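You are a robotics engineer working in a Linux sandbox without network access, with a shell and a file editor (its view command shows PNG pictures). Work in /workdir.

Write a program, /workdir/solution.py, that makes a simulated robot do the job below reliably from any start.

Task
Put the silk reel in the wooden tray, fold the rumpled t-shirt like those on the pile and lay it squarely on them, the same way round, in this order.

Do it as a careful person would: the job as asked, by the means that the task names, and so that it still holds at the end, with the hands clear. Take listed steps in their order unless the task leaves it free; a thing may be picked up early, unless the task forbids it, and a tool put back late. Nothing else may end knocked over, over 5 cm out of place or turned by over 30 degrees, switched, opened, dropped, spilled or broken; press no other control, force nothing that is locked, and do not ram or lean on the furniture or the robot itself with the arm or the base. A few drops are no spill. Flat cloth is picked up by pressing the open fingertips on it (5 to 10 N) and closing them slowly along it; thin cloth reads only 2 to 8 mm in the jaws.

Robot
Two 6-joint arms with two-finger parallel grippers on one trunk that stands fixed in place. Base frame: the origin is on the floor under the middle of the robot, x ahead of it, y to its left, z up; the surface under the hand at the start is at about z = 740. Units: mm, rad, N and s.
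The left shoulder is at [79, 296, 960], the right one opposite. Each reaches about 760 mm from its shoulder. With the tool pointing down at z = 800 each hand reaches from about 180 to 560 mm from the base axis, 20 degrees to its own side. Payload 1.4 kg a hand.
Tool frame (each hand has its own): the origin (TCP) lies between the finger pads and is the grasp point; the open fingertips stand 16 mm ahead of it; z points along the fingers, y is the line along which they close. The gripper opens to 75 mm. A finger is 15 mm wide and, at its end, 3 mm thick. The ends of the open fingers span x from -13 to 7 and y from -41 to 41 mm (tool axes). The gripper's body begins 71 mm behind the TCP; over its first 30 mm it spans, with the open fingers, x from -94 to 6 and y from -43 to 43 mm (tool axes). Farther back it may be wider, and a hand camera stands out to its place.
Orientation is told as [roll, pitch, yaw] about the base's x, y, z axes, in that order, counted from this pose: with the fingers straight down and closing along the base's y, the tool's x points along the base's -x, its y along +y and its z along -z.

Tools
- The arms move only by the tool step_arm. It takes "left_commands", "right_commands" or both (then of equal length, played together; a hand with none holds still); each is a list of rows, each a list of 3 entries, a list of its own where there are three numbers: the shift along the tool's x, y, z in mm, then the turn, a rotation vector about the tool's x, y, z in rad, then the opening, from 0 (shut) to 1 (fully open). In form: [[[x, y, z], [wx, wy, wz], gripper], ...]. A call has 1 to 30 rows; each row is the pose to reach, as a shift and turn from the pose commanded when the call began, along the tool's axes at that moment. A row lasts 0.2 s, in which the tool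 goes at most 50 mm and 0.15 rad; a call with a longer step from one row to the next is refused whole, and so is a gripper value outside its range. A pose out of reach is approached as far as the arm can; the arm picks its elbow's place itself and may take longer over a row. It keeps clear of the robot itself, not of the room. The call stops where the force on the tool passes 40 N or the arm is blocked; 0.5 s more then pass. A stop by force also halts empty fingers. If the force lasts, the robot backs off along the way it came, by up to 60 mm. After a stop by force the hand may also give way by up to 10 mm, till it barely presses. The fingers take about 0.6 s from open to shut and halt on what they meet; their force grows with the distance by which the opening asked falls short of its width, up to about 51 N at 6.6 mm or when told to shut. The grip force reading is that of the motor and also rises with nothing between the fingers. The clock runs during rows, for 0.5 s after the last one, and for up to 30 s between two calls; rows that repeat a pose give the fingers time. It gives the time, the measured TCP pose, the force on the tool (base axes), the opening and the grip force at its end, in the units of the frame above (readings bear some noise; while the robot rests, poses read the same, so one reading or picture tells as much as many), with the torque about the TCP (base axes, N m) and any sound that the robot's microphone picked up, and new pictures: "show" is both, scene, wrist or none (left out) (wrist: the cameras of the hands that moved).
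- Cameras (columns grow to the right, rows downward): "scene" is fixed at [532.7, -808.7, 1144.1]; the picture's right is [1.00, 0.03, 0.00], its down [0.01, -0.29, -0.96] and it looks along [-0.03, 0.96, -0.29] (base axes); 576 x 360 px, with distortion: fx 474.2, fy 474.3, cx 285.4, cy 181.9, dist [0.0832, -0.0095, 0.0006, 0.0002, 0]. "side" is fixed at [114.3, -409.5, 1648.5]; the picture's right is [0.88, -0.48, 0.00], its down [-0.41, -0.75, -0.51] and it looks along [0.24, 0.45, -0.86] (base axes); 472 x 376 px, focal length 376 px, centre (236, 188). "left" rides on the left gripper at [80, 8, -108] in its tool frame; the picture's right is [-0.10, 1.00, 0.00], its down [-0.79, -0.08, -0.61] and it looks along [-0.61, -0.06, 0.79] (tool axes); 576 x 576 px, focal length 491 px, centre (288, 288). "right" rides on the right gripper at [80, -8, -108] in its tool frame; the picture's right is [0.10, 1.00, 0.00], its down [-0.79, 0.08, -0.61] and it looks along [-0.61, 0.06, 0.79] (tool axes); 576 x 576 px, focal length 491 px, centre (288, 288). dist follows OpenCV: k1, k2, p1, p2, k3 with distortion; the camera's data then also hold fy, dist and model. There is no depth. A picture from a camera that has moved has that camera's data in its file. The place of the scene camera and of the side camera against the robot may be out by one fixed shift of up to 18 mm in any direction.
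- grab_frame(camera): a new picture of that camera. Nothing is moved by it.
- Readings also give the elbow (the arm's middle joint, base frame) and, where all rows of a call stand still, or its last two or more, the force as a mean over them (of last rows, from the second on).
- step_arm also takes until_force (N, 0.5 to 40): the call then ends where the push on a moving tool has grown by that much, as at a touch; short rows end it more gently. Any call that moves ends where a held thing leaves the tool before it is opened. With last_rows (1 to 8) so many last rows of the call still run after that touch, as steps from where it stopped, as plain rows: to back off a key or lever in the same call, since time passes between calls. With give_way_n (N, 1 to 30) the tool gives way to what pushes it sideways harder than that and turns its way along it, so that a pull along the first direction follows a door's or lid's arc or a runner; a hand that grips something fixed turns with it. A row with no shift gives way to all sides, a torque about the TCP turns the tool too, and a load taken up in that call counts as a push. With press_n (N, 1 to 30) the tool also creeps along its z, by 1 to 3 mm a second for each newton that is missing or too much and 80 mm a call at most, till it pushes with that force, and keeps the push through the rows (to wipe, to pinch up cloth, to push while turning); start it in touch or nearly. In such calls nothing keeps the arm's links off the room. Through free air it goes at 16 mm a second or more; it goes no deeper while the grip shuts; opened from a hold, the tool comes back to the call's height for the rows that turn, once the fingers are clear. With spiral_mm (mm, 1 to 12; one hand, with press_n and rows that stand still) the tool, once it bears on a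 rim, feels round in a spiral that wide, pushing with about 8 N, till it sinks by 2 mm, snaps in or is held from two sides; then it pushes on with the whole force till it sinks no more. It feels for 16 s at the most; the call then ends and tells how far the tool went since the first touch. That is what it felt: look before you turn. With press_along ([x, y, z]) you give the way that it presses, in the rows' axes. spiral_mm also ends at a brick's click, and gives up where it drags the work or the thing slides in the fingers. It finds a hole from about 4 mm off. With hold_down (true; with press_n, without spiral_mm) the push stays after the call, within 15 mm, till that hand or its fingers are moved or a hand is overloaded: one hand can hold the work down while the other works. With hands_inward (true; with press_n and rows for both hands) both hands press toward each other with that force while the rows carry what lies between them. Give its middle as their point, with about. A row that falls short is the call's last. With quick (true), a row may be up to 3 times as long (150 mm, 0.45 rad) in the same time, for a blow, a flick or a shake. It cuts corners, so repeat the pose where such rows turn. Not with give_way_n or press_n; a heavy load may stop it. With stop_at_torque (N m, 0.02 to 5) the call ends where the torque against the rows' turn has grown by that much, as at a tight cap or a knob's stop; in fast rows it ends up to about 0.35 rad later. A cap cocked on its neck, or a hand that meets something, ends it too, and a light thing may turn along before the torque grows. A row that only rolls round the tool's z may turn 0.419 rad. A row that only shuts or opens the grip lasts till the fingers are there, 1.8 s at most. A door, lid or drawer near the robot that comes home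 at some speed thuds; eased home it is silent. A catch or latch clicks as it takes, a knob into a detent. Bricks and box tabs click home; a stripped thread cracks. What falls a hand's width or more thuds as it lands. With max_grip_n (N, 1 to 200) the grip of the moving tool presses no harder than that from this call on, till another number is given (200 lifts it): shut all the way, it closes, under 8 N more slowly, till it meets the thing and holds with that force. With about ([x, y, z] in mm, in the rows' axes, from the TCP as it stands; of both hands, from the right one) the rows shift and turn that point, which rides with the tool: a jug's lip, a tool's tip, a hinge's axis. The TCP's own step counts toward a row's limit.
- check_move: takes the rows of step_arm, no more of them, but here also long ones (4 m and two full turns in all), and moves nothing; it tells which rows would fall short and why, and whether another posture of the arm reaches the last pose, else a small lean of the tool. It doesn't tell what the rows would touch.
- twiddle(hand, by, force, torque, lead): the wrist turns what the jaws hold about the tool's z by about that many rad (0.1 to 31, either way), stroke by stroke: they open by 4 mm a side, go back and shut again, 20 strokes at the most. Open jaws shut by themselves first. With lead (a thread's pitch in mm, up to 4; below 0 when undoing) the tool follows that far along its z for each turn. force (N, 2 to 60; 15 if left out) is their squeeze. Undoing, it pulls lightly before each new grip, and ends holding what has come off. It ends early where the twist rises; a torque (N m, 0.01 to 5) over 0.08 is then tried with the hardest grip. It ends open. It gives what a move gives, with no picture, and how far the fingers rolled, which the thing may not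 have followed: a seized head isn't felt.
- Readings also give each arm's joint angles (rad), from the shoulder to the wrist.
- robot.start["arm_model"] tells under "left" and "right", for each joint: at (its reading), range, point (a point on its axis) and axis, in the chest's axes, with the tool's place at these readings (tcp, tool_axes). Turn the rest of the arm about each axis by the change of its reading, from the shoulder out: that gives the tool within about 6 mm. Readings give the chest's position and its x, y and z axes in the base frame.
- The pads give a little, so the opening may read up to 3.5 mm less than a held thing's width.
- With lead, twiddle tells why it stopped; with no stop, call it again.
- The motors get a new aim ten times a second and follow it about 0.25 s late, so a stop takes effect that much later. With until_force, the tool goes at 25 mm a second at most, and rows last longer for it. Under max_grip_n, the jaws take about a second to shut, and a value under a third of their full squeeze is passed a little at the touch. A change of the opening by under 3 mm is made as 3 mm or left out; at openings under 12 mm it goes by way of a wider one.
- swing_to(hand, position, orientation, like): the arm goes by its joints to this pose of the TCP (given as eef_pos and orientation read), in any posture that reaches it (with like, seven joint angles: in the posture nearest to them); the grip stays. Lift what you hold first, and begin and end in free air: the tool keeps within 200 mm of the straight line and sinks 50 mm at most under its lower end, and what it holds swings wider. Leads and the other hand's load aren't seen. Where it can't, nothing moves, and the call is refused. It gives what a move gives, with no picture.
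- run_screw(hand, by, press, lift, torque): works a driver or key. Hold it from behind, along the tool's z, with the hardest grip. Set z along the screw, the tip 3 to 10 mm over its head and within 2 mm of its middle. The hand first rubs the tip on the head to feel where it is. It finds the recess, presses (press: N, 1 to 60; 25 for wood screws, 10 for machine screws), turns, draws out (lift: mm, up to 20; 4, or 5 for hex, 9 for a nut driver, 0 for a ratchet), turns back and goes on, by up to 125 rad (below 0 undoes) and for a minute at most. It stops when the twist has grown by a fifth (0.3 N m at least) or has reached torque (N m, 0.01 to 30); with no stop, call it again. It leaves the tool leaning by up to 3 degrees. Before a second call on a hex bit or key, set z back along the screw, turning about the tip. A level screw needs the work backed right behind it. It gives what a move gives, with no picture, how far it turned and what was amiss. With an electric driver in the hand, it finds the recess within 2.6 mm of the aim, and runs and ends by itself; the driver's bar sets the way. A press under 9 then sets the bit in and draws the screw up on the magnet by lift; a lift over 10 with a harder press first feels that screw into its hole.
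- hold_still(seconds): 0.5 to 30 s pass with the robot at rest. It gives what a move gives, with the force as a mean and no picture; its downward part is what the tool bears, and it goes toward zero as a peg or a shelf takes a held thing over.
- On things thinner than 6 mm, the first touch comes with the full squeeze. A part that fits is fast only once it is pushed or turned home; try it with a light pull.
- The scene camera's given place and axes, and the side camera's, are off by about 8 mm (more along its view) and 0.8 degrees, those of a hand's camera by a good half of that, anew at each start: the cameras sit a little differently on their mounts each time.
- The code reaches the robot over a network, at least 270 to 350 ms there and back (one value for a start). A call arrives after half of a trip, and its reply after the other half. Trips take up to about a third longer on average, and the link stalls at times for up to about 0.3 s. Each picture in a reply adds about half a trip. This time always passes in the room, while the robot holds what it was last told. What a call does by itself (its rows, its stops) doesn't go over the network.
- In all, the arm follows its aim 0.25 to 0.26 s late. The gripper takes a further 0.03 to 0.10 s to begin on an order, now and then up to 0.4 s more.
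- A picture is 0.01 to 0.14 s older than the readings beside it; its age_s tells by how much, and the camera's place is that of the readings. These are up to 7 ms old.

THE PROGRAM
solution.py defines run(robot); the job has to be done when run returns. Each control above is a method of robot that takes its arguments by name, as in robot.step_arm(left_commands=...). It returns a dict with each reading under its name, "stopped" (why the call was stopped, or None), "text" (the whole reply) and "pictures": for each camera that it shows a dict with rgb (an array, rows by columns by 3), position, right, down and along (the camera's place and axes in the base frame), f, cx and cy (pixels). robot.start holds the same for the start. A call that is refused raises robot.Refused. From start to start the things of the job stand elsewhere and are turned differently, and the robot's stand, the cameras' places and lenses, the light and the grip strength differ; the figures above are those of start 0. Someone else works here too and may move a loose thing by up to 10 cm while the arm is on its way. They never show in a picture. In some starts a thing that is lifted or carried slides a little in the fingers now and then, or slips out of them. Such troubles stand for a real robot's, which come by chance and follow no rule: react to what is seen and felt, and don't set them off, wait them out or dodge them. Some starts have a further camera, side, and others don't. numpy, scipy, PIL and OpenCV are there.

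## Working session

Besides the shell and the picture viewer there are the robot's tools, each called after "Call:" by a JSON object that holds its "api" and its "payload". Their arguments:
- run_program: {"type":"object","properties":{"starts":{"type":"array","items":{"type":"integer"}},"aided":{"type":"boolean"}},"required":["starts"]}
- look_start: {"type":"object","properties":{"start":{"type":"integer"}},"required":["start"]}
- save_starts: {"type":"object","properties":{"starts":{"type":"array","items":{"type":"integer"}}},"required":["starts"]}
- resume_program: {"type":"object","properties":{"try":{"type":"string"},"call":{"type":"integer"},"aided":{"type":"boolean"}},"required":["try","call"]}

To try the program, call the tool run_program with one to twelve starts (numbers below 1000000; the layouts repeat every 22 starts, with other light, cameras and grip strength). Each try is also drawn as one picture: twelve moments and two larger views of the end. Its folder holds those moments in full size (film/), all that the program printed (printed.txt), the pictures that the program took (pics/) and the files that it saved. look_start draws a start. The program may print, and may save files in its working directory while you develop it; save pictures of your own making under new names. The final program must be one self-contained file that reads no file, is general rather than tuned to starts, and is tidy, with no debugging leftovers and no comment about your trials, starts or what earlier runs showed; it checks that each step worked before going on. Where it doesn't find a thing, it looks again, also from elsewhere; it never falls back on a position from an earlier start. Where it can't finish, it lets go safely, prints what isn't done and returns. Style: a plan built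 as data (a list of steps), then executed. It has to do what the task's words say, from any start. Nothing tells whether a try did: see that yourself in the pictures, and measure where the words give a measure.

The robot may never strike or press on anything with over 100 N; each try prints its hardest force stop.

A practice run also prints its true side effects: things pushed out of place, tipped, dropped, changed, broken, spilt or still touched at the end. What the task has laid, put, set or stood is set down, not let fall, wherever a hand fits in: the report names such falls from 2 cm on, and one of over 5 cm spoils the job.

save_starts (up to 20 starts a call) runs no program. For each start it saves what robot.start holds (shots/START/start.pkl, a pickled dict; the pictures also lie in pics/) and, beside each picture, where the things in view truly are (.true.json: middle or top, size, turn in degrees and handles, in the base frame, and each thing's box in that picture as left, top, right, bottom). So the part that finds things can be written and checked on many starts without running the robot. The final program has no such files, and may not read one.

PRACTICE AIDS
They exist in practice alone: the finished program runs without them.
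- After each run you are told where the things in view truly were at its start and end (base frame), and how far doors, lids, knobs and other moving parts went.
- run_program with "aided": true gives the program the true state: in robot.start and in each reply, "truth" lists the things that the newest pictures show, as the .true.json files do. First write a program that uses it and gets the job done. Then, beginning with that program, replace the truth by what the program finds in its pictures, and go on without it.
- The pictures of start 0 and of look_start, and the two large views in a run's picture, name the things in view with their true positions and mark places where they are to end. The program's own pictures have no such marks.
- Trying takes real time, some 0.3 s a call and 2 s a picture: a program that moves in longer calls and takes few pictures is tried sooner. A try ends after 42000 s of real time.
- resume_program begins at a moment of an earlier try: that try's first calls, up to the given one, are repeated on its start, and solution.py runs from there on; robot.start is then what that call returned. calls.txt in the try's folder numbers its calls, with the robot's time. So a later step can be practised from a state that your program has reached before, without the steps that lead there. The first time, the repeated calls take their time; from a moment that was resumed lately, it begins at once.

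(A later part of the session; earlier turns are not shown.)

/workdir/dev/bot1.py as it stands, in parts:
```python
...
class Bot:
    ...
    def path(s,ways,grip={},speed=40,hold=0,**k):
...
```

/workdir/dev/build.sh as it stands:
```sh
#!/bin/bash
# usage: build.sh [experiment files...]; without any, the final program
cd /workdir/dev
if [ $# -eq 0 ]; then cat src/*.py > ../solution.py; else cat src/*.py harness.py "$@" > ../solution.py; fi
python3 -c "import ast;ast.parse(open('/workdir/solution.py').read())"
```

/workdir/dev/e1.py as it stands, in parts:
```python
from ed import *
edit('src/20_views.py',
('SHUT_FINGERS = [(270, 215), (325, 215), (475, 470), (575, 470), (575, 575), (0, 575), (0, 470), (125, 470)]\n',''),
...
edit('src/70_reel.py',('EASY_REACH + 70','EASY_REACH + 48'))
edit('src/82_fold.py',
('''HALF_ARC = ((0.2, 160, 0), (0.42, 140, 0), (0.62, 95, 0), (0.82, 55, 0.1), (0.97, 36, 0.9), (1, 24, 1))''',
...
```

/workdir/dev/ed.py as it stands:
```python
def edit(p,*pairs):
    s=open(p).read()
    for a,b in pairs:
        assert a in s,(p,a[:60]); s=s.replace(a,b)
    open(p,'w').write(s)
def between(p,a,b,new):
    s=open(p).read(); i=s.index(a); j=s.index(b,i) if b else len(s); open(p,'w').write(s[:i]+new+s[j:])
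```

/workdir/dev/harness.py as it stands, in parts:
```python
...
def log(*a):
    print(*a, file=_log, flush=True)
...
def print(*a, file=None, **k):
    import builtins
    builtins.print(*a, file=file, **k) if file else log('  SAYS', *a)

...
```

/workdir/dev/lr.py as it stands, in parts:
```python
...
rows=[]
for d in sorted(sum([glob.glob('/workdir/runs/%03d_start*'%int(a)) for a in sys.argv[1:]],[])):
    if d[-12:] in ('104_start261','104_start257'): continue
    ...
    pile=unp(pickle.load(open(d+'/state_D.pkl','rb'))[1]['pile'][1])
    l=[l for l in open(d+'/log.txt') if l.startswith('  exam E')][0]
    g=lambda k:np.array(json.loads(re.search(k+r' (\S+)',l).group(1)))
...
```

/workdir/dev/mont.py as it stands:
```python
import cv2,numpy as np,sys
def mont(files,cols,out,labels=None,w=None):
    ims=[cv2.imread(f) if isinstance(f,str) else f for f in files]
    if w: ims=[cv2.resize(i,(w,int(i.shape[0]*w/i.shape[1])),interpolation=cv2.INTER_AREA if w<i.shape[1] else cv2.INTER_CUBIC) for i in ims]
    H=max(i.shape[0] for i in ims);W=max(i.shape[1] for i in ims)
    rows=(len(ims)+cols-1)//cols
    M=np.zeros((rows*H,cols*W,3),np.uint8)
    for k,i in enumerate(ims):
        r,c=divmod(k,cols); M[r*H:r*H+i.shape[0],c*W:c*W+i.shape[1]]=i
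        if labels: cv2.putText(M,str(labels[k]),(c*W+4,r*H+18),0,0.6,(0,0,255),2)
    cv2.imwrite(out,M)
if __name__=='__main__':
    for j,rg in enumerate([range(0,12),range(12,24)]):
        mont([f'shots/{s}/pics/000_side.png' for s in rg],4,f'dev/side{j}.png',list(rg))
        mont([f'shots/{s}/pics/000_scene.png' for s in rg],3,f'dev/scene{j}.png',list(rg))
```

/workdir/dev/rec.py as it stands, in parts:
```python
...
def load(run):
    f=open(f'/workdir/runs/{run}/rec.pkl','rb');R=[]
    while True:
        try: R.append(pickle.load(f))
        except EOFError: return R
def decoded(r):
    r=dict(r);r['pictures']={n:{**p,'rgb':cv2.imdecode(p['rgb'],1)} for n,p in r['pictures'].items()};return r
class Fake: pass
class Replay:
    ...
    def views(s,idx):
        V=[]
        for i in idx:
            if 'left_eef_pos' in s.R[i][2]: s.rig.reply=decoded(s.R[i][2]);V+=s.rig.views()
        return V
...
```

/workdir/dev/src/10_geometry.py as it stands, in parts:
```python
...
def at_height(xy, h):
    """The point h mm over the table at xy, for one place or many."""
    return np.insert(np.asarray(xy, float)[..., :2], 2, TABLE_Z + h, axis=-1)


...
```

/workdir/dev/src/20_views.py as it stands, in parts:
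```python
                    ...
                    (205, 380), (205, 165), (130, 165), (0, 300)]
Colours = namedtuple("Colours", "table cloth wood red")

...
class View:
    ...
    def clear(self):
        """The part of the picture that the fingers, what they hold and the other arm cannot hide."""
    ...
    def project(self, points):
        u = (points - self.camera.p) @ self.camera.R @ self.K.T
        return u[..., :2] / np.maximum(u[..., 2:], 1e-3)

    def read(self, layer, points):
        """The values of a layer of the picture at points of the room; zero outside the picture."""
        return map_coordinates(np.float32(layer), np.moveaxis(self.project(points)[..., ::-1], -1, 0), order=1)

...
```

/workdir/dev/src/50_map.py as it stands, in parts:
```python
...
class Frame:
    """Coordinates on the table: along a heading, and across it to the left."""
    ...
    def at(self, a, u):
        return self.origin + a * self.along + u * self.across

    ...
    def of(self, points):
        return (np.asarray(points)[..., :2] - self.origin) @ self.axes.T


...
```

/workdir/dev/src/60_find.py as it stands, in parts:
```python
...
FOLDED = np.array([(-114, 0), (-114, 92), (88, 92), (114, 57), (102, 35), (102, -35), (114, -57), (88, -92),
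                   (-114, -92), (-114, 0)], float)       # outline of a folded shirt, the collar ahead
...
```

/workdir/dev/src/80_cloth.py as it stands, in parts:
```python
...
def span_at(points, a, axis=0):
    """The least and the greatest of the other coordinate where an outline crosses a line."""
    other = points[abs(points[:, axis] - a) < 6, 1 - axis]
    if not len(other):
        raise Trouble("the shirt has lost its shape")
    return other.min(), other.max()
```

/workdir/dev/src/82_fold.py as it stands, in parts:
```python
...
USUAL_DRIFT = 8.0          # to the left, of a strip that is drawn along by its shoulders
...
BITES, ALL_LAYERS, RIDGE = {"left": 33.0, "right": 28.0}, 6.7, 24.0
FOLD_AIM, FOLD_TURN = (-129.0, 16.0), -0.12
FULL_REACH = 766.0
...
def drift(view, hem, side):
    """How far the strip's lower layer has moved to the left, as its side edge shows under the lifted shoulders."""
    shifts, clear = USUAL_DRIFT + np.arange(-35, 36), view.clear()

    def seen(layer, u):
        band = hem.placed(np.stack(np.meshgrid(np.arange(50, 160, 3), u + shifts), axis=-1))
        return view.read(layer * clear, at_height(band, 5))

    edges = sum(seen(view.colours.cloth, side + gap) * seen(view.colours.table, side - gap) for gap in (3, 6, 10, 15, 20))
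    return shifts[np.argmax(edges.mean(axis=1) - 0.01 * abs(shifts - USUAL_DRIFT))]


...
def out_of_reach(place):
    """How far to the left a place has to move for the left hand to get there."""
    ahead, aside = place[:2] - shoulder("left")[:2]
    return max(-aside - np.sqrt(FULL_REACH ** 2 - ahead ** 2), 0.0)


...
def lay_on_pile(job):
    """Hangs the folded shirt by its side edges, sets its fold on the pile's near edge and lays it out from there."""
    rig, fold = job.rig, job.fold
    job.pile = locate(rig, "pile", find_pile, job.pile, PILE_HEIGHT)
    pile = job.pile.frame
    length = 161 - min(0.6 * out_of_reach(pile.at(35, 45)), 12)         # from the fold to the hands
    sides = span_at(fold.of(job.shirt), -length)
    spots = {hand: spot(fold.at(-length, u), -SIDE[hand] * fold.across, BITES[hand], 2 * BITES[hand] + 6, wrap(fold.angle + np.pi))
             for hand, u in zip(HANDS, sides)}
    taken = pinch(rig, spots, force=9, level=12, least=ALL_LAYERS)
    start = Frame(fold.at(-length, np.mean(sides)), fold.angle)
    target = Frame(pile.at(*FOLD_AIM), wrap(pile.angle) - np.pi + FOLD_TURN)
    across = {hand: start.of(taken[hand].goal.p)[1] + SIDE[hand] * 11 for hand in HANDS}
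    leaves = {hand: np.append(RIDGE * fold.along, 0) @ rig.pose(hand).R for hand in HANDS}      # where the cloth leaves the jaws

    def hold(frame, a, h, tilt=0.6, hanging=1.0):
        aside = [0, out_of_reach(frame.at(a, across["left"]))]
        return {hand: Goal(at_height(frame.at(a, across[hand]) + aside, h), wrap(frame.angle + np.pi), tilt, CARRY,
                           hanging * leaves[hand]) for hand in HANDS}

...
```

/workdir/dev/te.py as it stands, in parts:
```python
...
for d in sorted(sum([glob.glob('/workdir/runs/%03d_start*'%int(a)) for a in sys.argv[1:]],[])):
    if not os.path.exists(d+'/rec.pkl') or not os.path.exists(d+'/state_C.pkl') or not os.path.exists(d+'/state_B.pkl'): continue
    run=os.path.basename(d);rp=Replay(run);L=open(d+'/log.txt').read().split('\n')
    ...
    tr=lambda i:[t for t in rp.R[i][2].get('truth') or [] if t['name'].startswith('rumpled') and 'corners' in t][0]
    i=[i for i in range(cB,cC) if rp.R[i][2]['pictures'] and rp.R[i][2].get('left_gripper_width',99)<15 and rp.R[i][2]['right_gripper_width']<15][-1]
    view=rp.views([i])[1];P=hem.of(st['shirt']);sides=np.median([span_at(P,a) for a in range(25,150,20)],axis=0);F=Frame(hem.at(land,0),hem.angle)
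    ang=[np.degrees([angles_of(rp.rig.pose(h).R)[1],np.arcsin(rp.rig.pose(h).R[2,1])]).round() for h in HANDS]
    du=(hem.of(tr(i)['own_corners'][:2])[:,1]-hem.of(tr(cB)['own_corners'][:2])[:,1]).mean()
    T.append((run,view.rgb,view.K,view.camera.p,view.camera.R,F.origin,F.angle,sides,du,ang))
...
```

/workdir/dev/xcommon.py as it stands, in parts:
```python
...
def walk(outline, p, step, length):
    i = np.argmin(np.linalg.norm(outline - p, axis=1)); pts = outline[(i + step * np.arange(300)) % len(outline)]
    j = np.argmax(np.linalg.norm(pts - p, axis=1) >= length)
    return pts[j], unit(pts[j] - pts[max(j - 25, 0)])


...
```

View /workdir/dev/t.png

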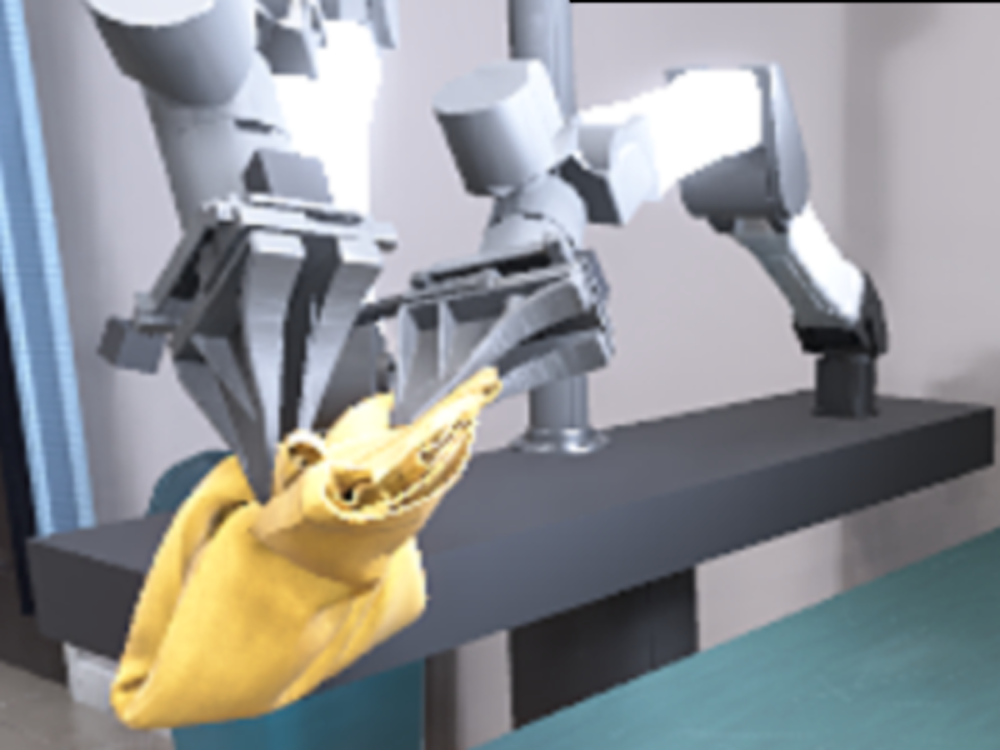

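```bash
cd /workdir/dev; cat > td.py <<'EOF'
from rec import *
def unp(x): return Frame(*x[1:]) if isinstance(x,tuple) and x[0]=='F' else x
T=[]
for d in sorted(glob.glob('/workdir/runs/%03d_start*'%int(sys.argv[1]))):
    run=os.path.basename(d);rp=Replay(run);L=open(d+'/log.txt').read().split('\n')
    cB,cC=[[int(l.split()[2]) for l in L if l.startswith('#STATE '+k)][0] for k in 'BC']
    st={k:unp(v) for k,v in pickle.load(open(d+'/state_B.pkl','rb'))[1].items()};hem=st['hem'];land=hem.of(st['landing'])[0]
    tr=lambda i:[t for t in rp.R[i][2].get('truth') or [] if t['name'].startswith('rumpled') and 'corners' in t][0]
    i=[i for i in range(cB,cC) if rp.R[i][2]['pictures'] and rp.R[i][2]['left_gripper_width']<15 and rp.R[i][2]['right_gripper_width']<15][-1]
    V=rp.views([i])
    h1=hem.of(tr(i)['own_corners'][:2])[:,0]-land;t=tr(cC);h2=hem.of(t['own_corners'][:2])[:,0]-land
    du=(hem.of(tr(i)['own_corners'][:2])[:,1]-hem.of(tr(cB)['own_corners'][:2])[:,1]).round();sides=np.median([span_at(hem.of(st['shirt']),a) for a in range(25,150,20)],axis=0);dr=[float(l.split()[1]) for l in L if l.startswith('  drift')][-1]
    print(run[-3:],'land %4.0f'%land,'true drift',du,'seen',dr,'sides',np.round(sides),'hem a',h1.round(),h2.round(),'neck a %.0f du %.0f z %.0f'%(hem.of(t['neck'])[0]-land,hem.of(t['neck'])[1]-hem.of(tr(cB)['neck'])[1],t['neck'][2]-740),'top',t['top_z']-740)
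    im=V[0].rgb[...,::-1].copy();F=Frame(hem.at(land,0),hem.angle)
    for a in range(50,160,10): cv2.circle(im,V[0].project(at_height(F.at(a,sides[0]+dr),5)).astype(int).tolist(),3,(0,0,255),-1)
    cv2.putText(im,run[-3:],(2,30),0,1,(0,0,255),2);T.append(cv2.resize(im[:400],(288,200),interpolation=cv2.INTER_AREA))
T+=[0*T[0]]*(-len(T)%6);cv2.imwrite('t.png',np.vstack([np.hstack(T[i:i+6]) for i in range(0,len(T),6)]))
EOF
python3 td.py 105; for r in 105_start264 105_start249; do sed -n '/^C t/,/^D t/p' /workdir/runs/$r/log.txt | grep -v '^#' | cut -c1-200; done; grep SAYS /workdir/runs/105_start257/log.txt
```

```text
249 land  196 true drift [-5. -4.] seen -5.0 sides [-91.  92.] hem a [-17.   6.] [-17.   6.] neck a -20 du -7 z 25 top 60.0
257 land  227 true drift [14. 15.] seen 11.0 sides [-92.  92.] hem a [12. 13.] [-3. -1.] neck a -65 du 5 z 2 top 38.0
261 land  224 true drift [ 6. 10.] seen 1.0 sides [-91.  91.] hem a [-3.  8.] [-5.  7.] neck a -47 du 0 z 5 top 33.0
264 land  220 true drift [20. 19.] seen 7.0 sides [-90.  91.] hem a [1. 2.] [ -8. -13.] neck a 13 du 31 z 34 top 59.0
265 land  229 true drift [-9. -7.] seen -5.0 sides [-88.  89.] hem a [-5. 56.] [-13.  49.] neck a -37 du -3 z 6 top 36.0
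266 land  219 true drift [4. 5.] seen 6.0 sides [-92.  92.] hem a [-13.   8.] [-13.   2.] neck a -25 du -9 z 10 top 37.0
273 land  234 true drift [-1.  1.] seen -3.0 sides [-91.  92.] hem a [1. 4.] [-1.  3.] neck a -35 du 4 z 4 top 36.0
277 land  201 true drift [12. 14.] seen 8.0 sides [-92.  92.] hem a [-7.  3.] [-14.   1.] neck a -50 du 11 z 3 top 41.0
281 land  230 true drift [5. 8.] seen 2.0 sides [-85.  88.] hem a [-3. -8.] [-3. -7.] neck a -40 du -4 z 2 top 45.0
282 land  224 true drift [21. 25.] seen 19.0 sides [-88.  88.] hem a [ 5. -1.] [-3. -9.] neck a -68 du 20 z 2 top 39.0
284 land  229 true drift [-7. -7.] seen -9.0 sides [-91.  92.] hem a [-3. -9.] [-4. -8.] neck a -24 du -4 z 2 top 38.0
285 land  230 true drift [4. 6.] seen 7.0 sides [-82.  83.] hem a [ -1. -15.] [-27. -37.] neck a -42 du -3 z 14 top 45.0
C t 232.4
  pinch l-2 r-2 l off[6,-5,0] ang[-120,1,2] w4.3 r off[-7,2,-2] ang[62,5,2] w4.0
  hold l off[4,-1,-2] ang[-119,4,14] w4.0 r off[-4,1,-2] ang[57,7,3] w4.0
  drift 7.0
  hold l off[10,-3,3] ang[-24,19,-22] w4.0 r off[-7,5,2] ang[-34,-7,35] w3.6
  seen 4 area 36 a -134..99 [17,88] [-88,106] [-78,115] [-71,124] sides [169,175,189,203] top 59 TRUE [[-79,-16],[-84,43],[-39,-40],[-72,22],[-58,38]]
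  fit 9 [89,32] miss 3.2
D t 281.2
C t 220.3
  pinch l-2 r-6 l off[6,-6,-1] ang[-121,2,2] w3.7 r off[-7,1,-5] ang[62,4,2] w5.1
  hold l off[1,-3,0] ang[-119,2,13] w3.5 r off[-3,1,-1] ang[56,5,3] w4.8
  drift -5.0
  hold l off[5,-4,1] ang[-25,-3,-11] w3.5 r off[-5,5,4] ang[-38,-12,31] w4.6
  seen 4 area 40 a -104..110 [-103,101] [-110,104] [-104,104] [-100,104] sides [204,194,196,182] top 60 TRUE [[-88,-53],[-65,38],[-34,-38],[-12,3],[-91,-1]]
  fit 3 [107,14] miss 8.6
D t 270.2
  SAYS Could not put the silk reel in the tray: the right hand is empty.
```

View /workdir/dev/t.png

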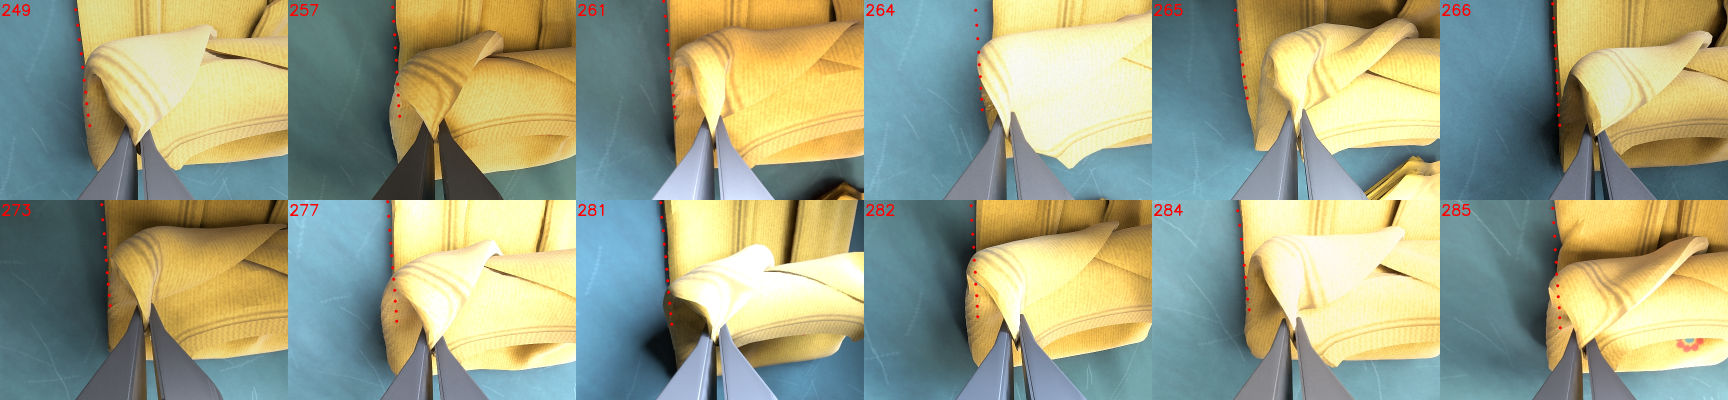

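```bash
cd /workdir/dev; python3 - <<'EOF'
from rec import *
T=[]
for run in ('105_start264','105_start249'):
    R=load(run);L=open('/workdir/runs/'+run+'/log.txt').read().split('\n');S={l.split()[1]:int(l.split()[2]) for l in L if l.startswith('#STATE')}
    def last(n,cam,k=1): return [cv2.imdecode(R[i][2]['pictures'][cam]['rgb'],1)[...,::-1] for i in range(n+1) if cam in R[i][2]['pictures']][-k]
    row=[last(S['B'],'right'),last(S['C'],'left',2),last(S['C'],'right',1),last(S['D'],'right'),last(S['E'],'right')]
    row=[cv2.resize(im[:440,68:508],(300,300),interpolation=cv2.INTER_AREA) for im in row]
    b=cv2.imread(sorted(glob.glob('/workdir/runs/'+run+'/o_*_b.jpg'))[-1]);row[0]=cv2.resize(b[:280],(300,300))
    row.append(cv2.resize(last(S['E'],'scene')[190:360,40:260],(388,300),interpolation=cv2.INTER_CUBIC));T.append(np.hstack(row))
cv2.imwrite('t.png',np.vstack(T))
EOF
```

```text
(no output)
```

View /workdir/dev/t.png

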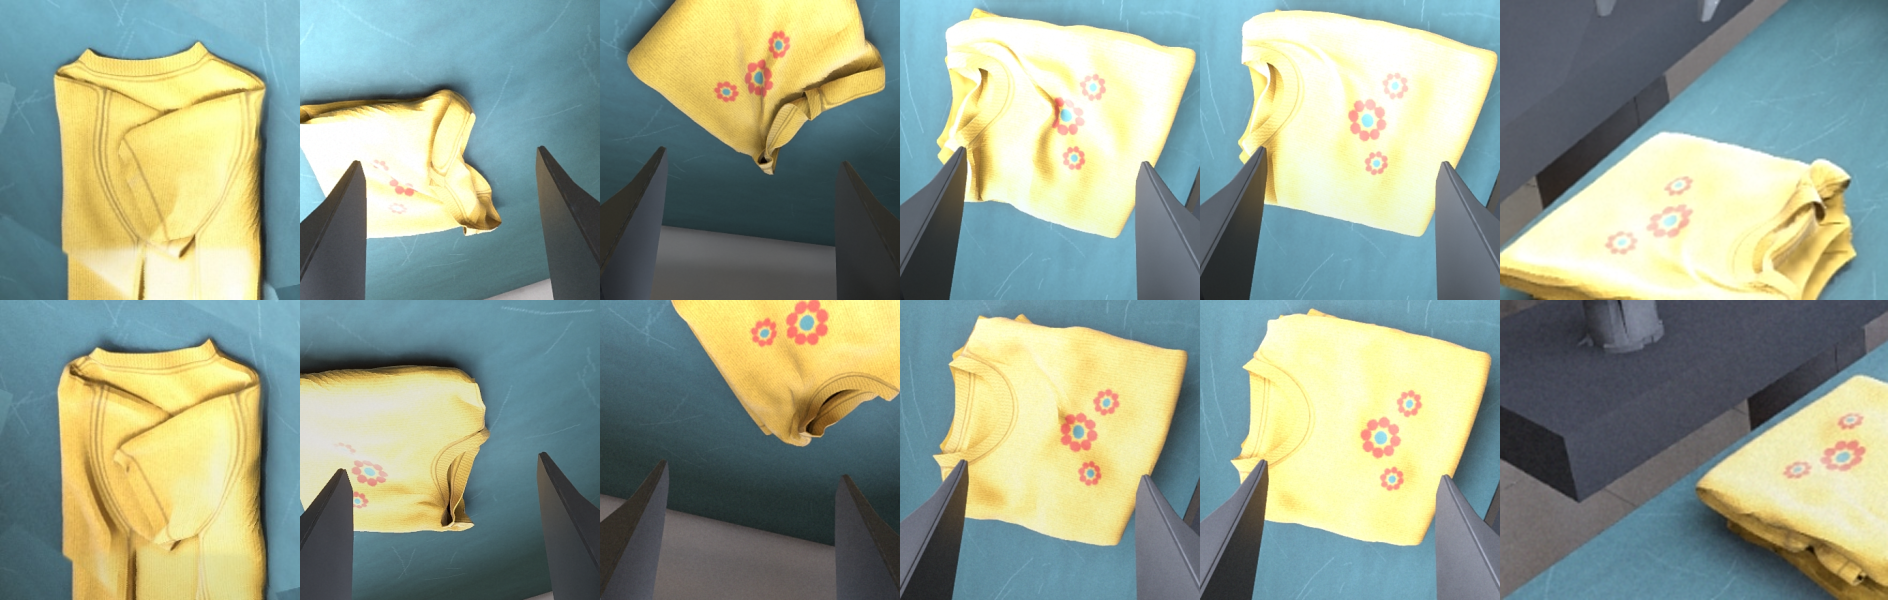

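```bash
cd /workdir/dev; cat > e2.py <<'EOF'
from ed import *
edit('src/82_fold.py',
('''    shifts, clear = USUAL_DRIFT + np.arange(-35, 36), view.clear()
''','''    shifts = USUAL_DRIFT + np.arange(-35, 36)
'''),
('np.arange(50, 160, 3), u + shifts','np.arange(20, 130, 2), u + shifts'),
('view.read(layer * clear, at_height(band, 5))','view.read(layer[:ROWS_PAST_A_LOAD], at_height(band, 5))'),
('0.01 * abs(shifts - USUAL_DRIFT)','0.004 * abs(shifts - USUAL_DRIFT)'),
('FOLD_AIM, FOLD_TURN = (-129.0, 16.0), -0.12','FOLD_AIM, FOLD_TURN = (-129.0, 17.5), -0.13'),
('''    length = 161 - min(0.6 * out_of_reach(pile.at(35, 45)), 12)         # from the fold to the hands
    sides = span_at(fold.of(job.shirt), -length)
''','''    far, points = min(out_of_reach(pile.at(35, 45)) / 20, 1), fold.of(job.shirt)
    length = 161 - 12 * far             # from the fold to the hands
    sides = span_at(points, -length)
    shorter = np.ptp(FOLDED[:, 0]) + np.median([span_at(points, u, axis=1)[0] for u in range(-60, 61, 20)])
    centring = np.clip(0.3 * shorter, 0, 9) + 6 * far
'''),
('target = Frame(pile.at(*FOLD_AIM), ','target = Frame(pile.at(*FOLD_AIM) + centring * pile.along, '))
edit('src/20_views.py',('Colours = namedtuple','ROWS_PAST_A_LOAD = 80            # the top of the picture, which a held corner of cloth leaves free\nColours = namedtuple'))
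EOF
python3 e2.py; sed -i "s/'seen',dr,/'seen',dr,'now',drift(V[0],Frame(hem.at(land,0),hem.angle),sides[0]),/" td.py; python3 td.py 105 | cut -c1-70; ./build.sh x1.py; for s in 0 21; do python3 fake.py $s; tail -60 /tmp/dry_start$s/log.txt | grep -v '^#' | grep -E "^[A-Z]|SAYS|FAILED|drift|Error|carry" | cut -c1-150; done; sed -n '/^R t/,/^A t/p' /workdir/runs/105_start257/log.txt | grep -v '^#' | cut -c1-160
```

```text
249 land  196 true drift [-5. -4.] seen -5.0 now -2.0 sides [-91.  92.
257 land  227 true drift [14. 15.] seen 11.0 now 11.0 sides [-92.  92.
261 land  224 true drift [ 6. 10.] seen 1.0 now 4.0 sides [-91.  91.] 
264 land  220 true drift [20. 19.] seen 7.0 now 18.0 sides [-90.  91.]
265 land  229 true drift [-9. -7.] seen -5.0 now -5.0 sides [-88.  89.
266 land  219 true drift [4. 5.] seen 6.0 now 6.0 sides [-92.  92.] he
273 land  234 true drift [-1.  1.] seen -3.0 now -1.0 sides [-91.  92.
277 land  201 true drift [12. 14.] seen 8.0 now 8.0 sides [-92.  92.] 
281 land  230 true drift [5. 8.] seen 2.0 now 6.0 sides [-85.  88.] he
282 land  224 true drift [21. 25.] seen 19.0 now 23.0 sides [-88.  88.
284 land  229 true drift [-7. -7.] seen -9.0 now -6.0 sides [-91.  92.
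285 land  230 true drift [4. 6.] seen 7.0 now 10.0 sides [-82.  83.] h
D t 0.0
E t 0.0
  drift -27.0
D t 0.0
E t 0.0
R t 24.6
   tray [262,275] 153  true [266,271,750]
   silk reel [534,-301] 0  true [532,-309,761]
  carry right to [262,275] [0,71,34]
  hold r off[-2,0,-1] ang[0,34,0] w0.0
  SAYS Could not put the silk reel in the tray: the right hand is empty.
   tray [263,273] 153  true [266,271,750]
   silk reel [497,-258] 0  true [495,-265,761]
  carry right to [263,273] [5,71,34]
  hold r off[-2,1,0] ang[5,35,0] w30.7
  hold r off[-1,0,0] ang[71,38,0] w30.7
   silk reel [272,282] 0  true [270,274,766]
   tray [263,274] 153  true [266,271,750]
  seen 6 area 98 a -194..194 [-76,36] [-106,150] [-224,218] [-104,108] sides [225,368,290,321] top 54 TRUE [[-79,158],[-194,-70],[57,-227],[48,211],[176,11]]
A t 118.6
```

```bash
cd /workdir/dev; ./build.sh; wc /workdir/solution.py; python3 -m pyflakes /workdir/solution.py 2>&1 | head; awk 'length>130{print FILENAME": "FNR": "length}' src/*.py; python3 - <<'EOF'
import ast,re
s=open('/workdir/solution.py').read();t=ast.parse(s)
names=[]
for n in ast.walk(t):
    if isinstance(n,(ast.FunctionDef,ast.ClassDef)): names.append(n.name)
for n in t.body:
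    if isinstance(n,ast.Assign):
        names+=[x.id for x in ast.walk(n.targets[0]) if isinstance(x,ast.Name)]
    if isinstance(n,ast.ImportFrom): names+=[a.name for a in n.names]
print([n for n in names if len(re.findall(r'\b'+n+r'\b',s))<2])
print(re.findall(r'open\(|pickle|truth|import os',s))
EOF
python3 fake.py 0; ls /workdir/runs/105_start285/pics | head -5; cat /workdir/runs/105_start285/pics/$(ls /workdir/runs/105_start285/pics | grep json | tail -3 | head -1)
```

```text
 1592  9956 78692 /workdir/solution.py
python3.13: No module named pyflakes
src/60_find.py: 125: 132
src/80_cloth.py: 54: 138
src/80_cloth.py: 78: 131
src/82_fold.py: 185: 134
src/82_fold.py: 230: 131
src/82_fold.py: 264: 131
src/90_plan.py: 36: 143
[]
[]
The reel is in the tray, and the t-shirt lies folded on the pile.
000_left.json
000_left.png
000_right.json
000_right.png
000_scene.json
{"position": [250.0, 350.8, 1113.6], "right": [-0.1805, 0.9836, -0.0073], "down": [0.7814, 0.1479, 0.6062], "along": [0.5973, 0.1037, -0.7953], "f": 491.1, "cx": 288.0, "cy": 288.0, "age_s": 0.024}
```

Call:
{"api": "run_program", "payload": {"starts": [1000,1002,1004,1006,1009,1011,1012,1015,1016,1018,1020,1025]}}

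```text
start 1000: the program ran to its end; ended at 337 s after 190 calls; force stops 0; side effects: none; picture: runs/106_start1000/film.png
truly, at the start (base frame, mm): silk reel middle [544.0, -71.0, 761.0], turned 5.0 degrees; wooden tray top [352.0, 465.0, 744.0], turned -67.0 degrees; rumpled t-shirt middle [404.0, 144.0, 748.0], its own corners (two of the hem, then the upper outer ends) [[305.0, 280.0, 742.0], [221.0, 39.0, 742.0], [490.0, -84.0, 743.0], [423.0, 349.0, 741.0]], the middle of its top edge [577.0, 167.0, 742.0], 67% lying open; folded yellow t-shirt middle [338.0, -267.0, 771.0], turned -89.0 degrees; folded yellow t-shirt middle [349.0, -274.0, 750.0], turned -91.0 degrees; wooden tray middle [352.0, 465.0, 750.0], turned -67.0 degrees; neck disc middle [319.0, -555.0, 744.0], turned -90.0 degrees
truly, at the end (base frame, mm): silk reel middle [354.0, 469.0, 766.0], turned 73.0 degrees; wooden tray top [352.0, 465.0, 744.0], turned -67.0 degrees; rumpled t-shirt middle [327.0, -268.0, 793.0], its own corners (two of the hem, then the upper outer ends) [[420.0, -206.0, 800.0], [397.0, -279.0, 788.0], [367.0, -227.0, 798.0], [355.0, -282.0, 787.0]], the middle of its top edge [433.0, -263.0, 783.0], 29% lying open; folded yellow t-shirt middle [338.0, -267.0, 771.0], turned -89.0 degrees; folded yellow t-shirt middle [349.0, -274.0, 750.0], turned -91.0 degrees; wooden tray middle [352.0, 465.0, 750.0], turned -67.0 degrees
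The reel is in the tray, and the t-shirt lies folded on the pile.

start 1002: the program ran to its end; ended at 386 s after 228 calls; force stops 0; side effects: none; picture: runs/106_start1002/film.png
truly, at the start (base frame, mm): silk reel middle [583.0, -178.0, 761.0], turned -170.0 degrees; wooden tray top [360.0, 470.0, 744.0], turned -98.0 degrees; rumpled t-shirt middle [407.0, 83.0, 748.0], its own corners (two of the hem, then the upper outer ends) [[301.0, 213.0, 742.0], [230.0, -32.0, 742.0], [505.0, -140.0, 743.0], [416.0, 289.0, 741.0]], the middle of its top edge [579.0, 115.0, 742.0], 67% lying open; folded yellow t-shirt middle [338.0, -317.0, 771.0], turned -89.0 degrees; folded yellow t-shirt middle [349.0, -324.0, 750.0], turned -91.0 degrees; neck disc middle [319.0, -605.0, 744.0], turned -90.0 degrees; wooden tray middle [360.0, 470.0, 750.0], turned -98.0 degrees; form slice middle [418.0, -722.0, 753.0], turned -97.0 degrees
truly, at the end (base frame, mm): silk reel middle [356.0, 468.0, 766.0], turned -75.0 degrees; wooden tray top [360.0, 470.0, 744.0], turned -98.0 degrees; rumpled t-shirt middle [329.0, -320.0, 793.0], its own corners (two of the hem, then the upper outer ends) [[414.0, -273.0, 797.0], [388.0, -354.0, 787.0], [367.0, -284.0, 805.0], [373.0, -338.0, 788.0]], the middle of its top edge [442.0, -316.0, 783.0], 30% lying open; folded yellow t-shirt middle [338.0, -317.0, 771.0], turned -89.0 degrees; folded yellow t-shirt middle [349.0, -324.0, 750.0], turned -91.0 degrees; wooden tray middle [360.0, 470.0, 750.0], turned -98.0 degrees
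The reel is in the tray, and the t-shirt lies folded on the pile.

start 1004: the program ran to its end; ended at 343 s after 187 calls; force stops 0; side effects: none; picture: runs/106_start1004/film.png
truly, at the start (base frame, mm): silk reel middle [536.0, -225.0, 761.0], turned 151.0 degrees; wooden tray top [392.0, 457.0, 744.0], turned -97.0 degrees; rumpled t-shirt middle [446.0, 66.0, 748.0], its own corners (two of the hem, then the upper outer ends) [[367.0, 214.0, 742.0], [251.0, -13.0, 742.0], [501.0, -171.0, 743.0], [494.0, 267.0, 741.0]], the middle of its top edge [622.0, 66.0, 742.0], 67% lying open; folded yellow t-shirt middle [338.0, -317.0, 771.0], turned -89.0 degrees; folded yellow t-shirt middle [349.0, -324.0, 750.0], turned -91.0 degrees; neck disc middle [319.0, -605.0, 744.0], turned -90.0 degrees; wooden tray middle [392.0, 457.0, 750.0], turned -97.0 degrees
truly, at the end (base frame, mm): silk reel middle [390.0, 460.0, 766.0], turned -133.0 degrees; wooden tray top [393.0, 458.0, 744.0], turned -97.0 degrees; rumpled t-shirt middle [334.0, -321.0, 792.0], its own corners (two of the hem, then the upper outer ends) [[423.0, -280.0, 792.0], [409.0, -367.0, 787.0], [376.0, -281.0, 797.0], [362.0, -335.0, 787.0]], the middle of its top edge [451.0, -319.0, 783.0], 31% lying open; folded yellow t-shirt middle [338.0, -316.0, 771.0], turned -89.0 degrees; folded yellow t-shirt middle [349.0, -324.0, 750.0], turned -91.0 degrees; wooden tray middle [393.0, 458.0, 750.0], turned -97.0 degrees
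The reel is in the tray, and the t-shirt lies folded on the pile.

start 1006: the program ran to its end; ended at 386 s after 212 calls; force stops 0; side effects: none; picture: runs/106_start1006/film.png
truly, at the start (base frame, mm): silk reel middle [577.0, -325.0, 761.0], turned -42.0 degrees; wooden tray top [349.0, 303.0, 744.0], turned -107.0 degrees; rumpled t-shirt middle [424.0, -47.0, 748.0], its own corners (two of the hem, then the upper outer ends) [[344.0, 101.0, 742.0], [229.0, -127.0, 742.0], [480.0, -284.0, 743.0], [471.0, 154.0, 741.0]], the middle of its top edge [599.0, -46.0, 742.0], 67% lying open; folded yellow t-shirt middle [338.0, -417.0, 771.0], turned -89.0 degrees; folded yellow t-shirt middle [349.0, -424.0, 750.0], turned -91.0 degrees; wooden tray middle [349.0, 303.0, 750.0], turned -107.0 degrees
truly, at the end (base frame, mm): silk reel middle [345.0, 305.0, 766.0], turned 36.0 degrees; wooden tray top [349.0, 303.0, 744.0], turned -107.0 degrees; rumpled t-shirt middle [325.0, -413.0, 793.0], its own corners (two of the hem, then the upper outer ends) [[399.0, -401.0, 791.0], [392.0, -440.0, 790.0], [371.0, -378.0, 802.0], [371.0, -430.0, 787.0]], the middle of its top edge [435.0, -416.0, 783.0], 30% lying open; folded yellow t-shirt middle [338.0, -417.0, 771.0], turned -89.0 degrees; folded yellow t-shirt middle [349.0, -424.0, 750.0], turned -91.0 degrees; wooden tray middle [349.0, 303.0, 750.0], turned -107.0 degrees
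The reel is in the tray, and the t-shirt lies folded on the pile.

start 1009: the program ran to its end; ended at 521 s after 286 calls; force stops 0; side effects: none; picture: runs/106_start1009/film.png
truly, at the start (base frame, mm): silk reel middle [572.0, -228.0, 761.0], turned -115.0 degrees; wooden tray top [401.0, 534.0, 744.0], turned -55.0 degrees; rumpled t-shirt middle [431.0, 155.0, 748.0], its own corners (two of the hem, then the upper outer ends) [[353.0, 304.0, 742.0], [236.0, 77.0, 742.0], [484.0, -82.0, 743.0], [480.0, 356.0, 741.0]], the middle of its top edge [607.0, 154.0, 742.0], 67% lying open; shoulder piece middle [272.0, -505.0, 753.0], turned -77.0 degrees; neck disc middle [369.0, -505.0, 744.0], turned -90.0 degrees; folded yellow t-shirt middle [388.0, -217.0, 771.0], turned -89.0 degrees; folded yellow t-shirt middle [399.0, -224.0, 750.0], turned -91.0 degrees; form slice middle [468.0, -622.0, 753.0], turned -97.0 degrees; wooden tray middle [401.0, 534.0, 750.0], turned -55.0 degrees
truly, at the end (base frame, mm): silk reel middle [403.0, 538.0, 766.0], turned -34.0 degrees; wooden tray top [401.0, 534.0, 744.0], turned -55.0 degrees; rumpled t-shirt middle [362.0, -163.0, 802.0], its own corners (two of the hem, then the upper outer ends) [[461.0, -152.0, 803.0], [378.0, -115.0, 753.0], [428.0, -169.0, 820.0], [383.0, -165.0, 797.0]], the middle of its top edge [450.0, -189.0, 788.0], 16% lying open; folded yellow t-shirt middle [388.0, -217.0, 771.0], turned -89.0 degrees; folded yellow t-shirt middle [399.0, -224.0, 750.0], turned -91.0 degrees; wooden tray middle [401.0, 534.0, 750.0], turned -55.0 degrees
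Did not manage to lay it on the pile.
Could not lay it on the pile: the shirt is not to be seen.
Could not lay it on the pile: the shirt is not to be seen.
Not done: lay it on the pile; smooth it

start 1011: the program ran to its end; ended at 514 s after 306 calls; force stops 0; side effects: none; picture: runs/106_start1011/film.png
truly, at the start (base frame, mm): silk reel middle [589.0, -356.0, 761.0], turned 42.0 degrees; wooden tray top [424.0, 320.0, 744.0], turned -117.0 degrees; rumpled t-shirt middle [491.0, -80.0, 748.0], its own corners (two of the hem, then the upper outer ends) [[390.0, 54.0, 742.0], [310.0, -188.0, 742.0], [581.0, -306.0, 743.0], [508.0, 126.0, 741.0]], the middle of its top edge [665.0, -54.0, 742.0], 67% lying open; folded yellow t-shirt middle [388.0, -467.0, 771.0], turned -89.0 degrees; folded yellow t-shirt middle [399.0, -474.0, 750.0], turned -91.0 degrees; wooden tray middle [424.0, 320.0, 750.0], turned -117.0 degrees
truly, at the end (base frame, mm): silk reel middle [428.0, 320.0, 766.0], turned 112.0 degrees; wooden tray top [424.0, 320.0, 744.0], turned -117.0 degrees; rumpled t-shirt middle [384.0, -443.0, 797.0], its own corners (two of the hem, then the upper outer ends) [[466.0, -424.0, 797.0], [467.0, -458.0, 797.0], [406.0, -415.0, 807.0], [421.0, -455.0, 788.0]], the middle of its top edge [479.0, -435.0, 791.0], 24% lying open; wooden tray middle [424.0, 320.0, 750.0], turned -117.0 degrees; folded yellow t-shirt middle [388.0, -467.0, 771.0], turned -89.0 degrees; folded yellow t-shirt middle [399.0, -474.0, 750.0], turned -91.0 degrees
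Did not manage to lay it on the pile.
Could not lay it on the pile: the shirt is not to be seen.
Could not lay it on the pile: the shirt is not to be seen.
Not done: lay it on the pile; smooth it

start 1012: the program ran to its end; ended at 374 s after 217 calls; force stops 0; side effects: none; picture: runs/106_start1012/film.png
truly, at the start (base frame, mm): silk reel middle [666.0, -145.0, 761.0], turned -50.0 degrees; wooden tray top [285.0, 405.0, 744.0], turned -107.0 degrees; rumpled t-shirt middle [372.0, 119.0, 748.0], its own corners (two of the hem, then the upper outer ends) [[300.0, 270.0, 742.0], [173.0, 49.0, 742.0], [415.0, -121.0, 743.0], [429.0, 317.0, 741.0]], the middle of its top edge [547.0, 110.0, 742.0], 67% lying open; folded yellow t-shirt middle [338.0, -267.0, 771.0], turned -89.0 degrees; folded yellow t-shirt middle [349.0, -274.0, 750.0], turned -91.0 degrees; neck disc middle [319.0, -555.0, 744.0], turned -90.0 degrees; wooden tray middle [285.0, 405.0, 750.0], turned -107.0 degrees
truly, at the end (base frame, mm): silk reel middle [284.0, 407.0, 766.0], turned 60.0 degrees; wooden tray top [285.0, 405.0, 744.0], turned -107.0 degrees; rumpled t-shirt middle [327.0, -265.0, 793.0], its own corners (two of the hem, then the upper outer ends) [[408.0, -222.0, 793.0], [387.0, -302.0, 788.0], [365.0, -211.0, 804.0], [379.0, -289.0, 788.0]], the middle of its top edge [443.0, -263.0, 783.0], 30% lying open; folded yellow t-shirt middle [338.0, -267.0, 771.0], turned -89.0 degrees; folded yellow t-shirt middle [349.0, -274.0, 750.0], turned -91.0 degrees; wooden tray middle [285.0, 405.0, 750.0], turned -107.0 degrees
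The reel is in the tray, and the t-shirt lies folded on the pile.

start 1015: the program ran to its end; ended at 385 s after 216 calls; force stops 0; side effects: none; picture: runs/106_start1015/film.png
truly, at the start (base frame, mm): silk reel middle [546.0, -187.0, 761.0], turned -90.0 degrees; wooden tray top [260.0, 352.0, 744.0], turned -127.0 degrees; rumpled t-shirt middle [408.0, 34.0, 748.0], its own corners (two of the hem, then the upper outer ends) [[295.0, 159.0, 742.0], [238.0, -90.0, 742.0], [519.0, -182.0, 743.0], [405.0, 241.0, 741.0]], the middle of its top edge [578.0, 77.0, 742.0], 67% lying open; folded yellow t-shirt middle [338.0, -367.0, 771.0], turned -89.0 degrees; folded yellow t-shirt middle [349.0, -374.0, 750.0], turned -91.0 degrees; wooden tray middle [260.0, 352.0, 750.0], turned -127.0 degrees
truly, at the end (base frame, mm): silk reel middle [252.0, 353.0, 766.0], turned 48.0 degrees; wooden tray top [260.0, 352.0, 744.0], turned -127.0 degrees; rumpled t-shirt middle [323.0, -367.0, 795.0], its own corners (two of the hem, then the upper outer ends) [[393.0, -317.0, 796.0], [364.0, -404.0, 788.0], [376.0, -330.0, 804.0], [336.0, -285.0, 786.0]], the middle of its top edge [424.0, -362.0, 783.0], 28% lying open; folded yellow t-shirt middle [338.0, -366.0, 771.0], turned -89.0 degrees; folded yellow t-shirt middle [349.0, -374.0, 750.0], turned -91.0 degrees; wooden tray middle [260.0, 352.0, 750.0], turned -127.0 degrees
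The reel is in the tray, and the t-shirt lies folded on the pile.

start 1016: the program ran to its end; ended at 361 s after 206 calls; force stops 0; side effects: none; picture: runs/106_start1016/film.png
truly, at the start (base frame, mm): silk reel middle [546.0, -260.0, 761.0], turned -134.0 degrees; wooden tray top [341.0, 524.0, 744.0], turned -113.0 degrees; rumpled t-shirt middle [418.0, 123.0, 748.0], its own corners (two of the hem, then the upper outer ends) [[343.0, 274.0, 742.0], [220.0, 50.0, 742.0], [465.0, -115.0, 743.0], [471.0, 323.0, 741.0]], the middle of its top edge [593.0, 118.0, 742.0], 67% lying open; folded yellow t-shirt middle [338.0, -267.0, 771.0], turned -89.0 degrees; folded yellow t-shirt middle [349.0, -274.0, 750.0], turned -91.0 degrees; neck disc middle [319.0, -555.0, 744.0], turned -90.0 degrees; wooden tray middle [341.0, 524.0, 750.0], turned -113.0 degrees
truly, at the end (base frame, mm): silk reel middle [338.0, 526.0, 766.0], turned -45.0 degrees; wooden tray top [341.0, 524.0, 744.0], turned -113.0 degrees; rumpled t-shirt middle [325.0, -273.0, 793.0], its own corners (two of the hem, then the upper outer ends) [[421.0, -261.0, 792.0], [411.0, -311.0, 798.0], [351.0, -234.0, 803.0], [356.0, -287.0, 789.0]], the middle of its top edge [426.0, -292.0, 791.0], 27% lying open; folded yellow t-shirt middle [338.0, -267.0, 771.0], turned -89.0 degrees; folded yellow t-shirt middle [349.0, -274.0, 750.0], turned -91.0 degrees; wooden tray middle [341.0, 524.0, 750.0], turned -113.0 degrees
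The reel is in the tray, and the t-shirt lies folded on the pile.

start 1018: the program ran to its end; ended at 352 s after 192 calls; force stops 0; side effects: none; picture: runs/106_start1018/film.png
truly, at the start (base frame, mm): silk reel middle [617.0, -86.0, 761.0], turned 133.0 degrees; wooden tray top [370.0, 437.0, 744.0], turned -100.0 degrees; rumpled t-shirt middle [404.0, 159.0, 748.0], its own corners (two of the hem, then the upper outer ends) [[305.0, 295.0, 742.0], [220.0, 55.0, 742.0], [489.0, -69.0, 743.0], [424.0, 364.0, 741.0]], the middle of its top edge [577.0, 181.0, 742.0], 67% lying open; folded yellow t-shirt middle [338.0, -267.0, 771.0], turned -89.0 degrees; folded yellow t-shirt middle [349.0, -274.0, 750.0], turned -91.0 degrees; wooden tray middle [370.0, 437.0, 750.0], turned -100.0 degrees
truly, at the end (base frame, mm): silk reel middle [375.0, 442.0, 766.0], turned -165.0 degrees; wooden tray top [370.0, 437.0, 744.0], turned -100.0 degrees; rumpled t-shirt middle [327.0, -273.0, 793.0], its own corners (two of the hem, then the upper outer ends) [[404.0, -230.0, 792.0], [377.0, -323.0, 789.0], [371.0, -235.0, 803.0], [374.0, -301.0, 788.0]], the middle of its top edge [446.0, -255.0, 783.0], 31% lying open; folded yellow t-shirt middle [338.0, -267.0, 771.0], turned -89.0 degrees; folded yellow t-shirt middle [349.0, -274.0, 750.0], turned -91.0 degrees; wooden tray middle [370.0, 437.0, 750.0], turned -100.0 degrees
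The reel is in the tray, and the t-shirt lies folded on the pile.

start 1020: the program ran to its end; ended at 383 s after 219 calls; force stops 0; side effects: none; picture: runs/106_start1020/film.png
truly, at the start (base frame, mm): silk reel middle [541.0, -316.0, 761.0], turned -96.0 degrees; wooden tray top [375.0, 476.0, 744.0], turned -111.0 degrees; rumpled t-shirt middle [399.0, 170.0, 748.0], its own corners (two of the hem, then the upper outer ends) [[303.0, 308.0, 742.0], [214.0, 69.0, 742.0], [479.0, -59.0, 742.0], [424.0, 375.0, 741.0]], the middle of its top edge [573.0, 189.0, 742.0], 67% lying open; neck disc middle [319.0, -505.0, 744.0], turned -90.0 degrees; shoulder piece middle [222.0, -505.0, 753.0], turned -77.0 degrees; folded yellow t-shirt middle [338.0, -217.0, 771.0], turned -89.0 degrees; folded yellow t-shirt middle [349.0, -224.0, 750.0], turned -91.0 degrees; form slice middle [318.0, -622.0, 753.0], turned -95.0 degrees; form slice middle [418.0, -622.0, 753.0], turned -97.0 degrees; wooden tray middle [375.0, 476.0, 750.0], turned -111.0 degrees; form slice middle [315.0, -744.0, 753.0], turned -100.0 degrees; hem plate middle [417.0, -745.0, 751.0], turned -84.0 degrees
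truly, at the end (base frame, mm): silk reel middle [390.0, 479.0, 766.0], turned -8.0 degrees; wooden tray top [375.0, 476.0, 744.0], turned -111.0 degrees; rumpled t-shirt middle [326.0, -218.0, 794.0], its own corners (two of the hem, then the upper outer ends) [[439.0, -179.0, 791.0], [404.0, -255.0, 792.0], [363.0, -193.0, 795.0], [315.0, -188.0, 789.0]], the middle of its top edge [433.0, -204.0, 786.0], 28% lying open; folded yellow t-shirt middle [338.0, -217.0, 771.0], turned -89.0 degrees; folded yellow t-shirt middle [349.0, -224.0, 750.0], turned -91.0 degrees; wooden tray middle [375.0, 476.0, 750.0], turned -111.0 degrees; neck disc middle [319.0, -505.0, 744.0], turned -90.0 degrees; shoulder piece middle [222.0, -505.0, 753.0], turned -77.0 degrees
The reel is in the tray, and the t-shirt lies folded on the pile.

start 1025: the program ran to its end; ended at 342 s after 180 calls; force stops 0; side effects: none; picture: runs/106_start1025/film.png
truly, at the start (base frame, mm): silk reel middle [580.0, -335.0, 761.0], turned -115.0 degrees; wooden tray top [361.0, 220.0, 744.0], turned -62.0 degrees; rumpled t-shirt middle [443.0, -45.0, 748.0], its own corners (two of the hem, then the upper outer ends) [[372.0, 107.0, 742.0], [244.0, -115.0, 742.0], [485.0, -285.0, 743.0], [501.0, 153.0, 741.0]], the middle of its top edge [618.0, -55.0, 742.0], 68% lying open; folded yellow t-shirt middle [388.0, -467.0, 771.0], turned -89.0 degrees; wooden tray middle [361.0, 220.0, 750.0], turned -62.0 degrees; folded yellow t-shirt middle [399.0, -474.0, 750.0], turned -91.0 degrees
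truly, at the end (base frame, mm): silk reel middle [363.0, 226.0, 766.0], turned -49.0 degrees; wooden tray top [361.0, 220.0, 744.0], turned -62.0 degrees; rumpled t-shirt middle [384.0, -462.0, 795.0], its own corners (two of the hem, then the upper outer ends) [[459.0, -413.0, 791.0], [439.0, -488.0, 788.0], [428.0, -427.0, 806.0], [427.0, -472.0, 791.0]], the middle of its top edge [485.0, -480.0, 801.0], 27% lying open; folded yellow t-shirt middle [388.0, -467.0, 771.0], turned -89.0 degrees; folded yellow t-shirt middle [399.0, -474.0, 750.0], turned -91.0 degrees; wooden tray middle [361.0, 220.0, 750.0], turned -62.0 degrees; neck disc middle [369.0, -755.0, 744.0], turned -90.0 degrees
The reel is in the tray, and the t-shirt lies folded on the pile.
```

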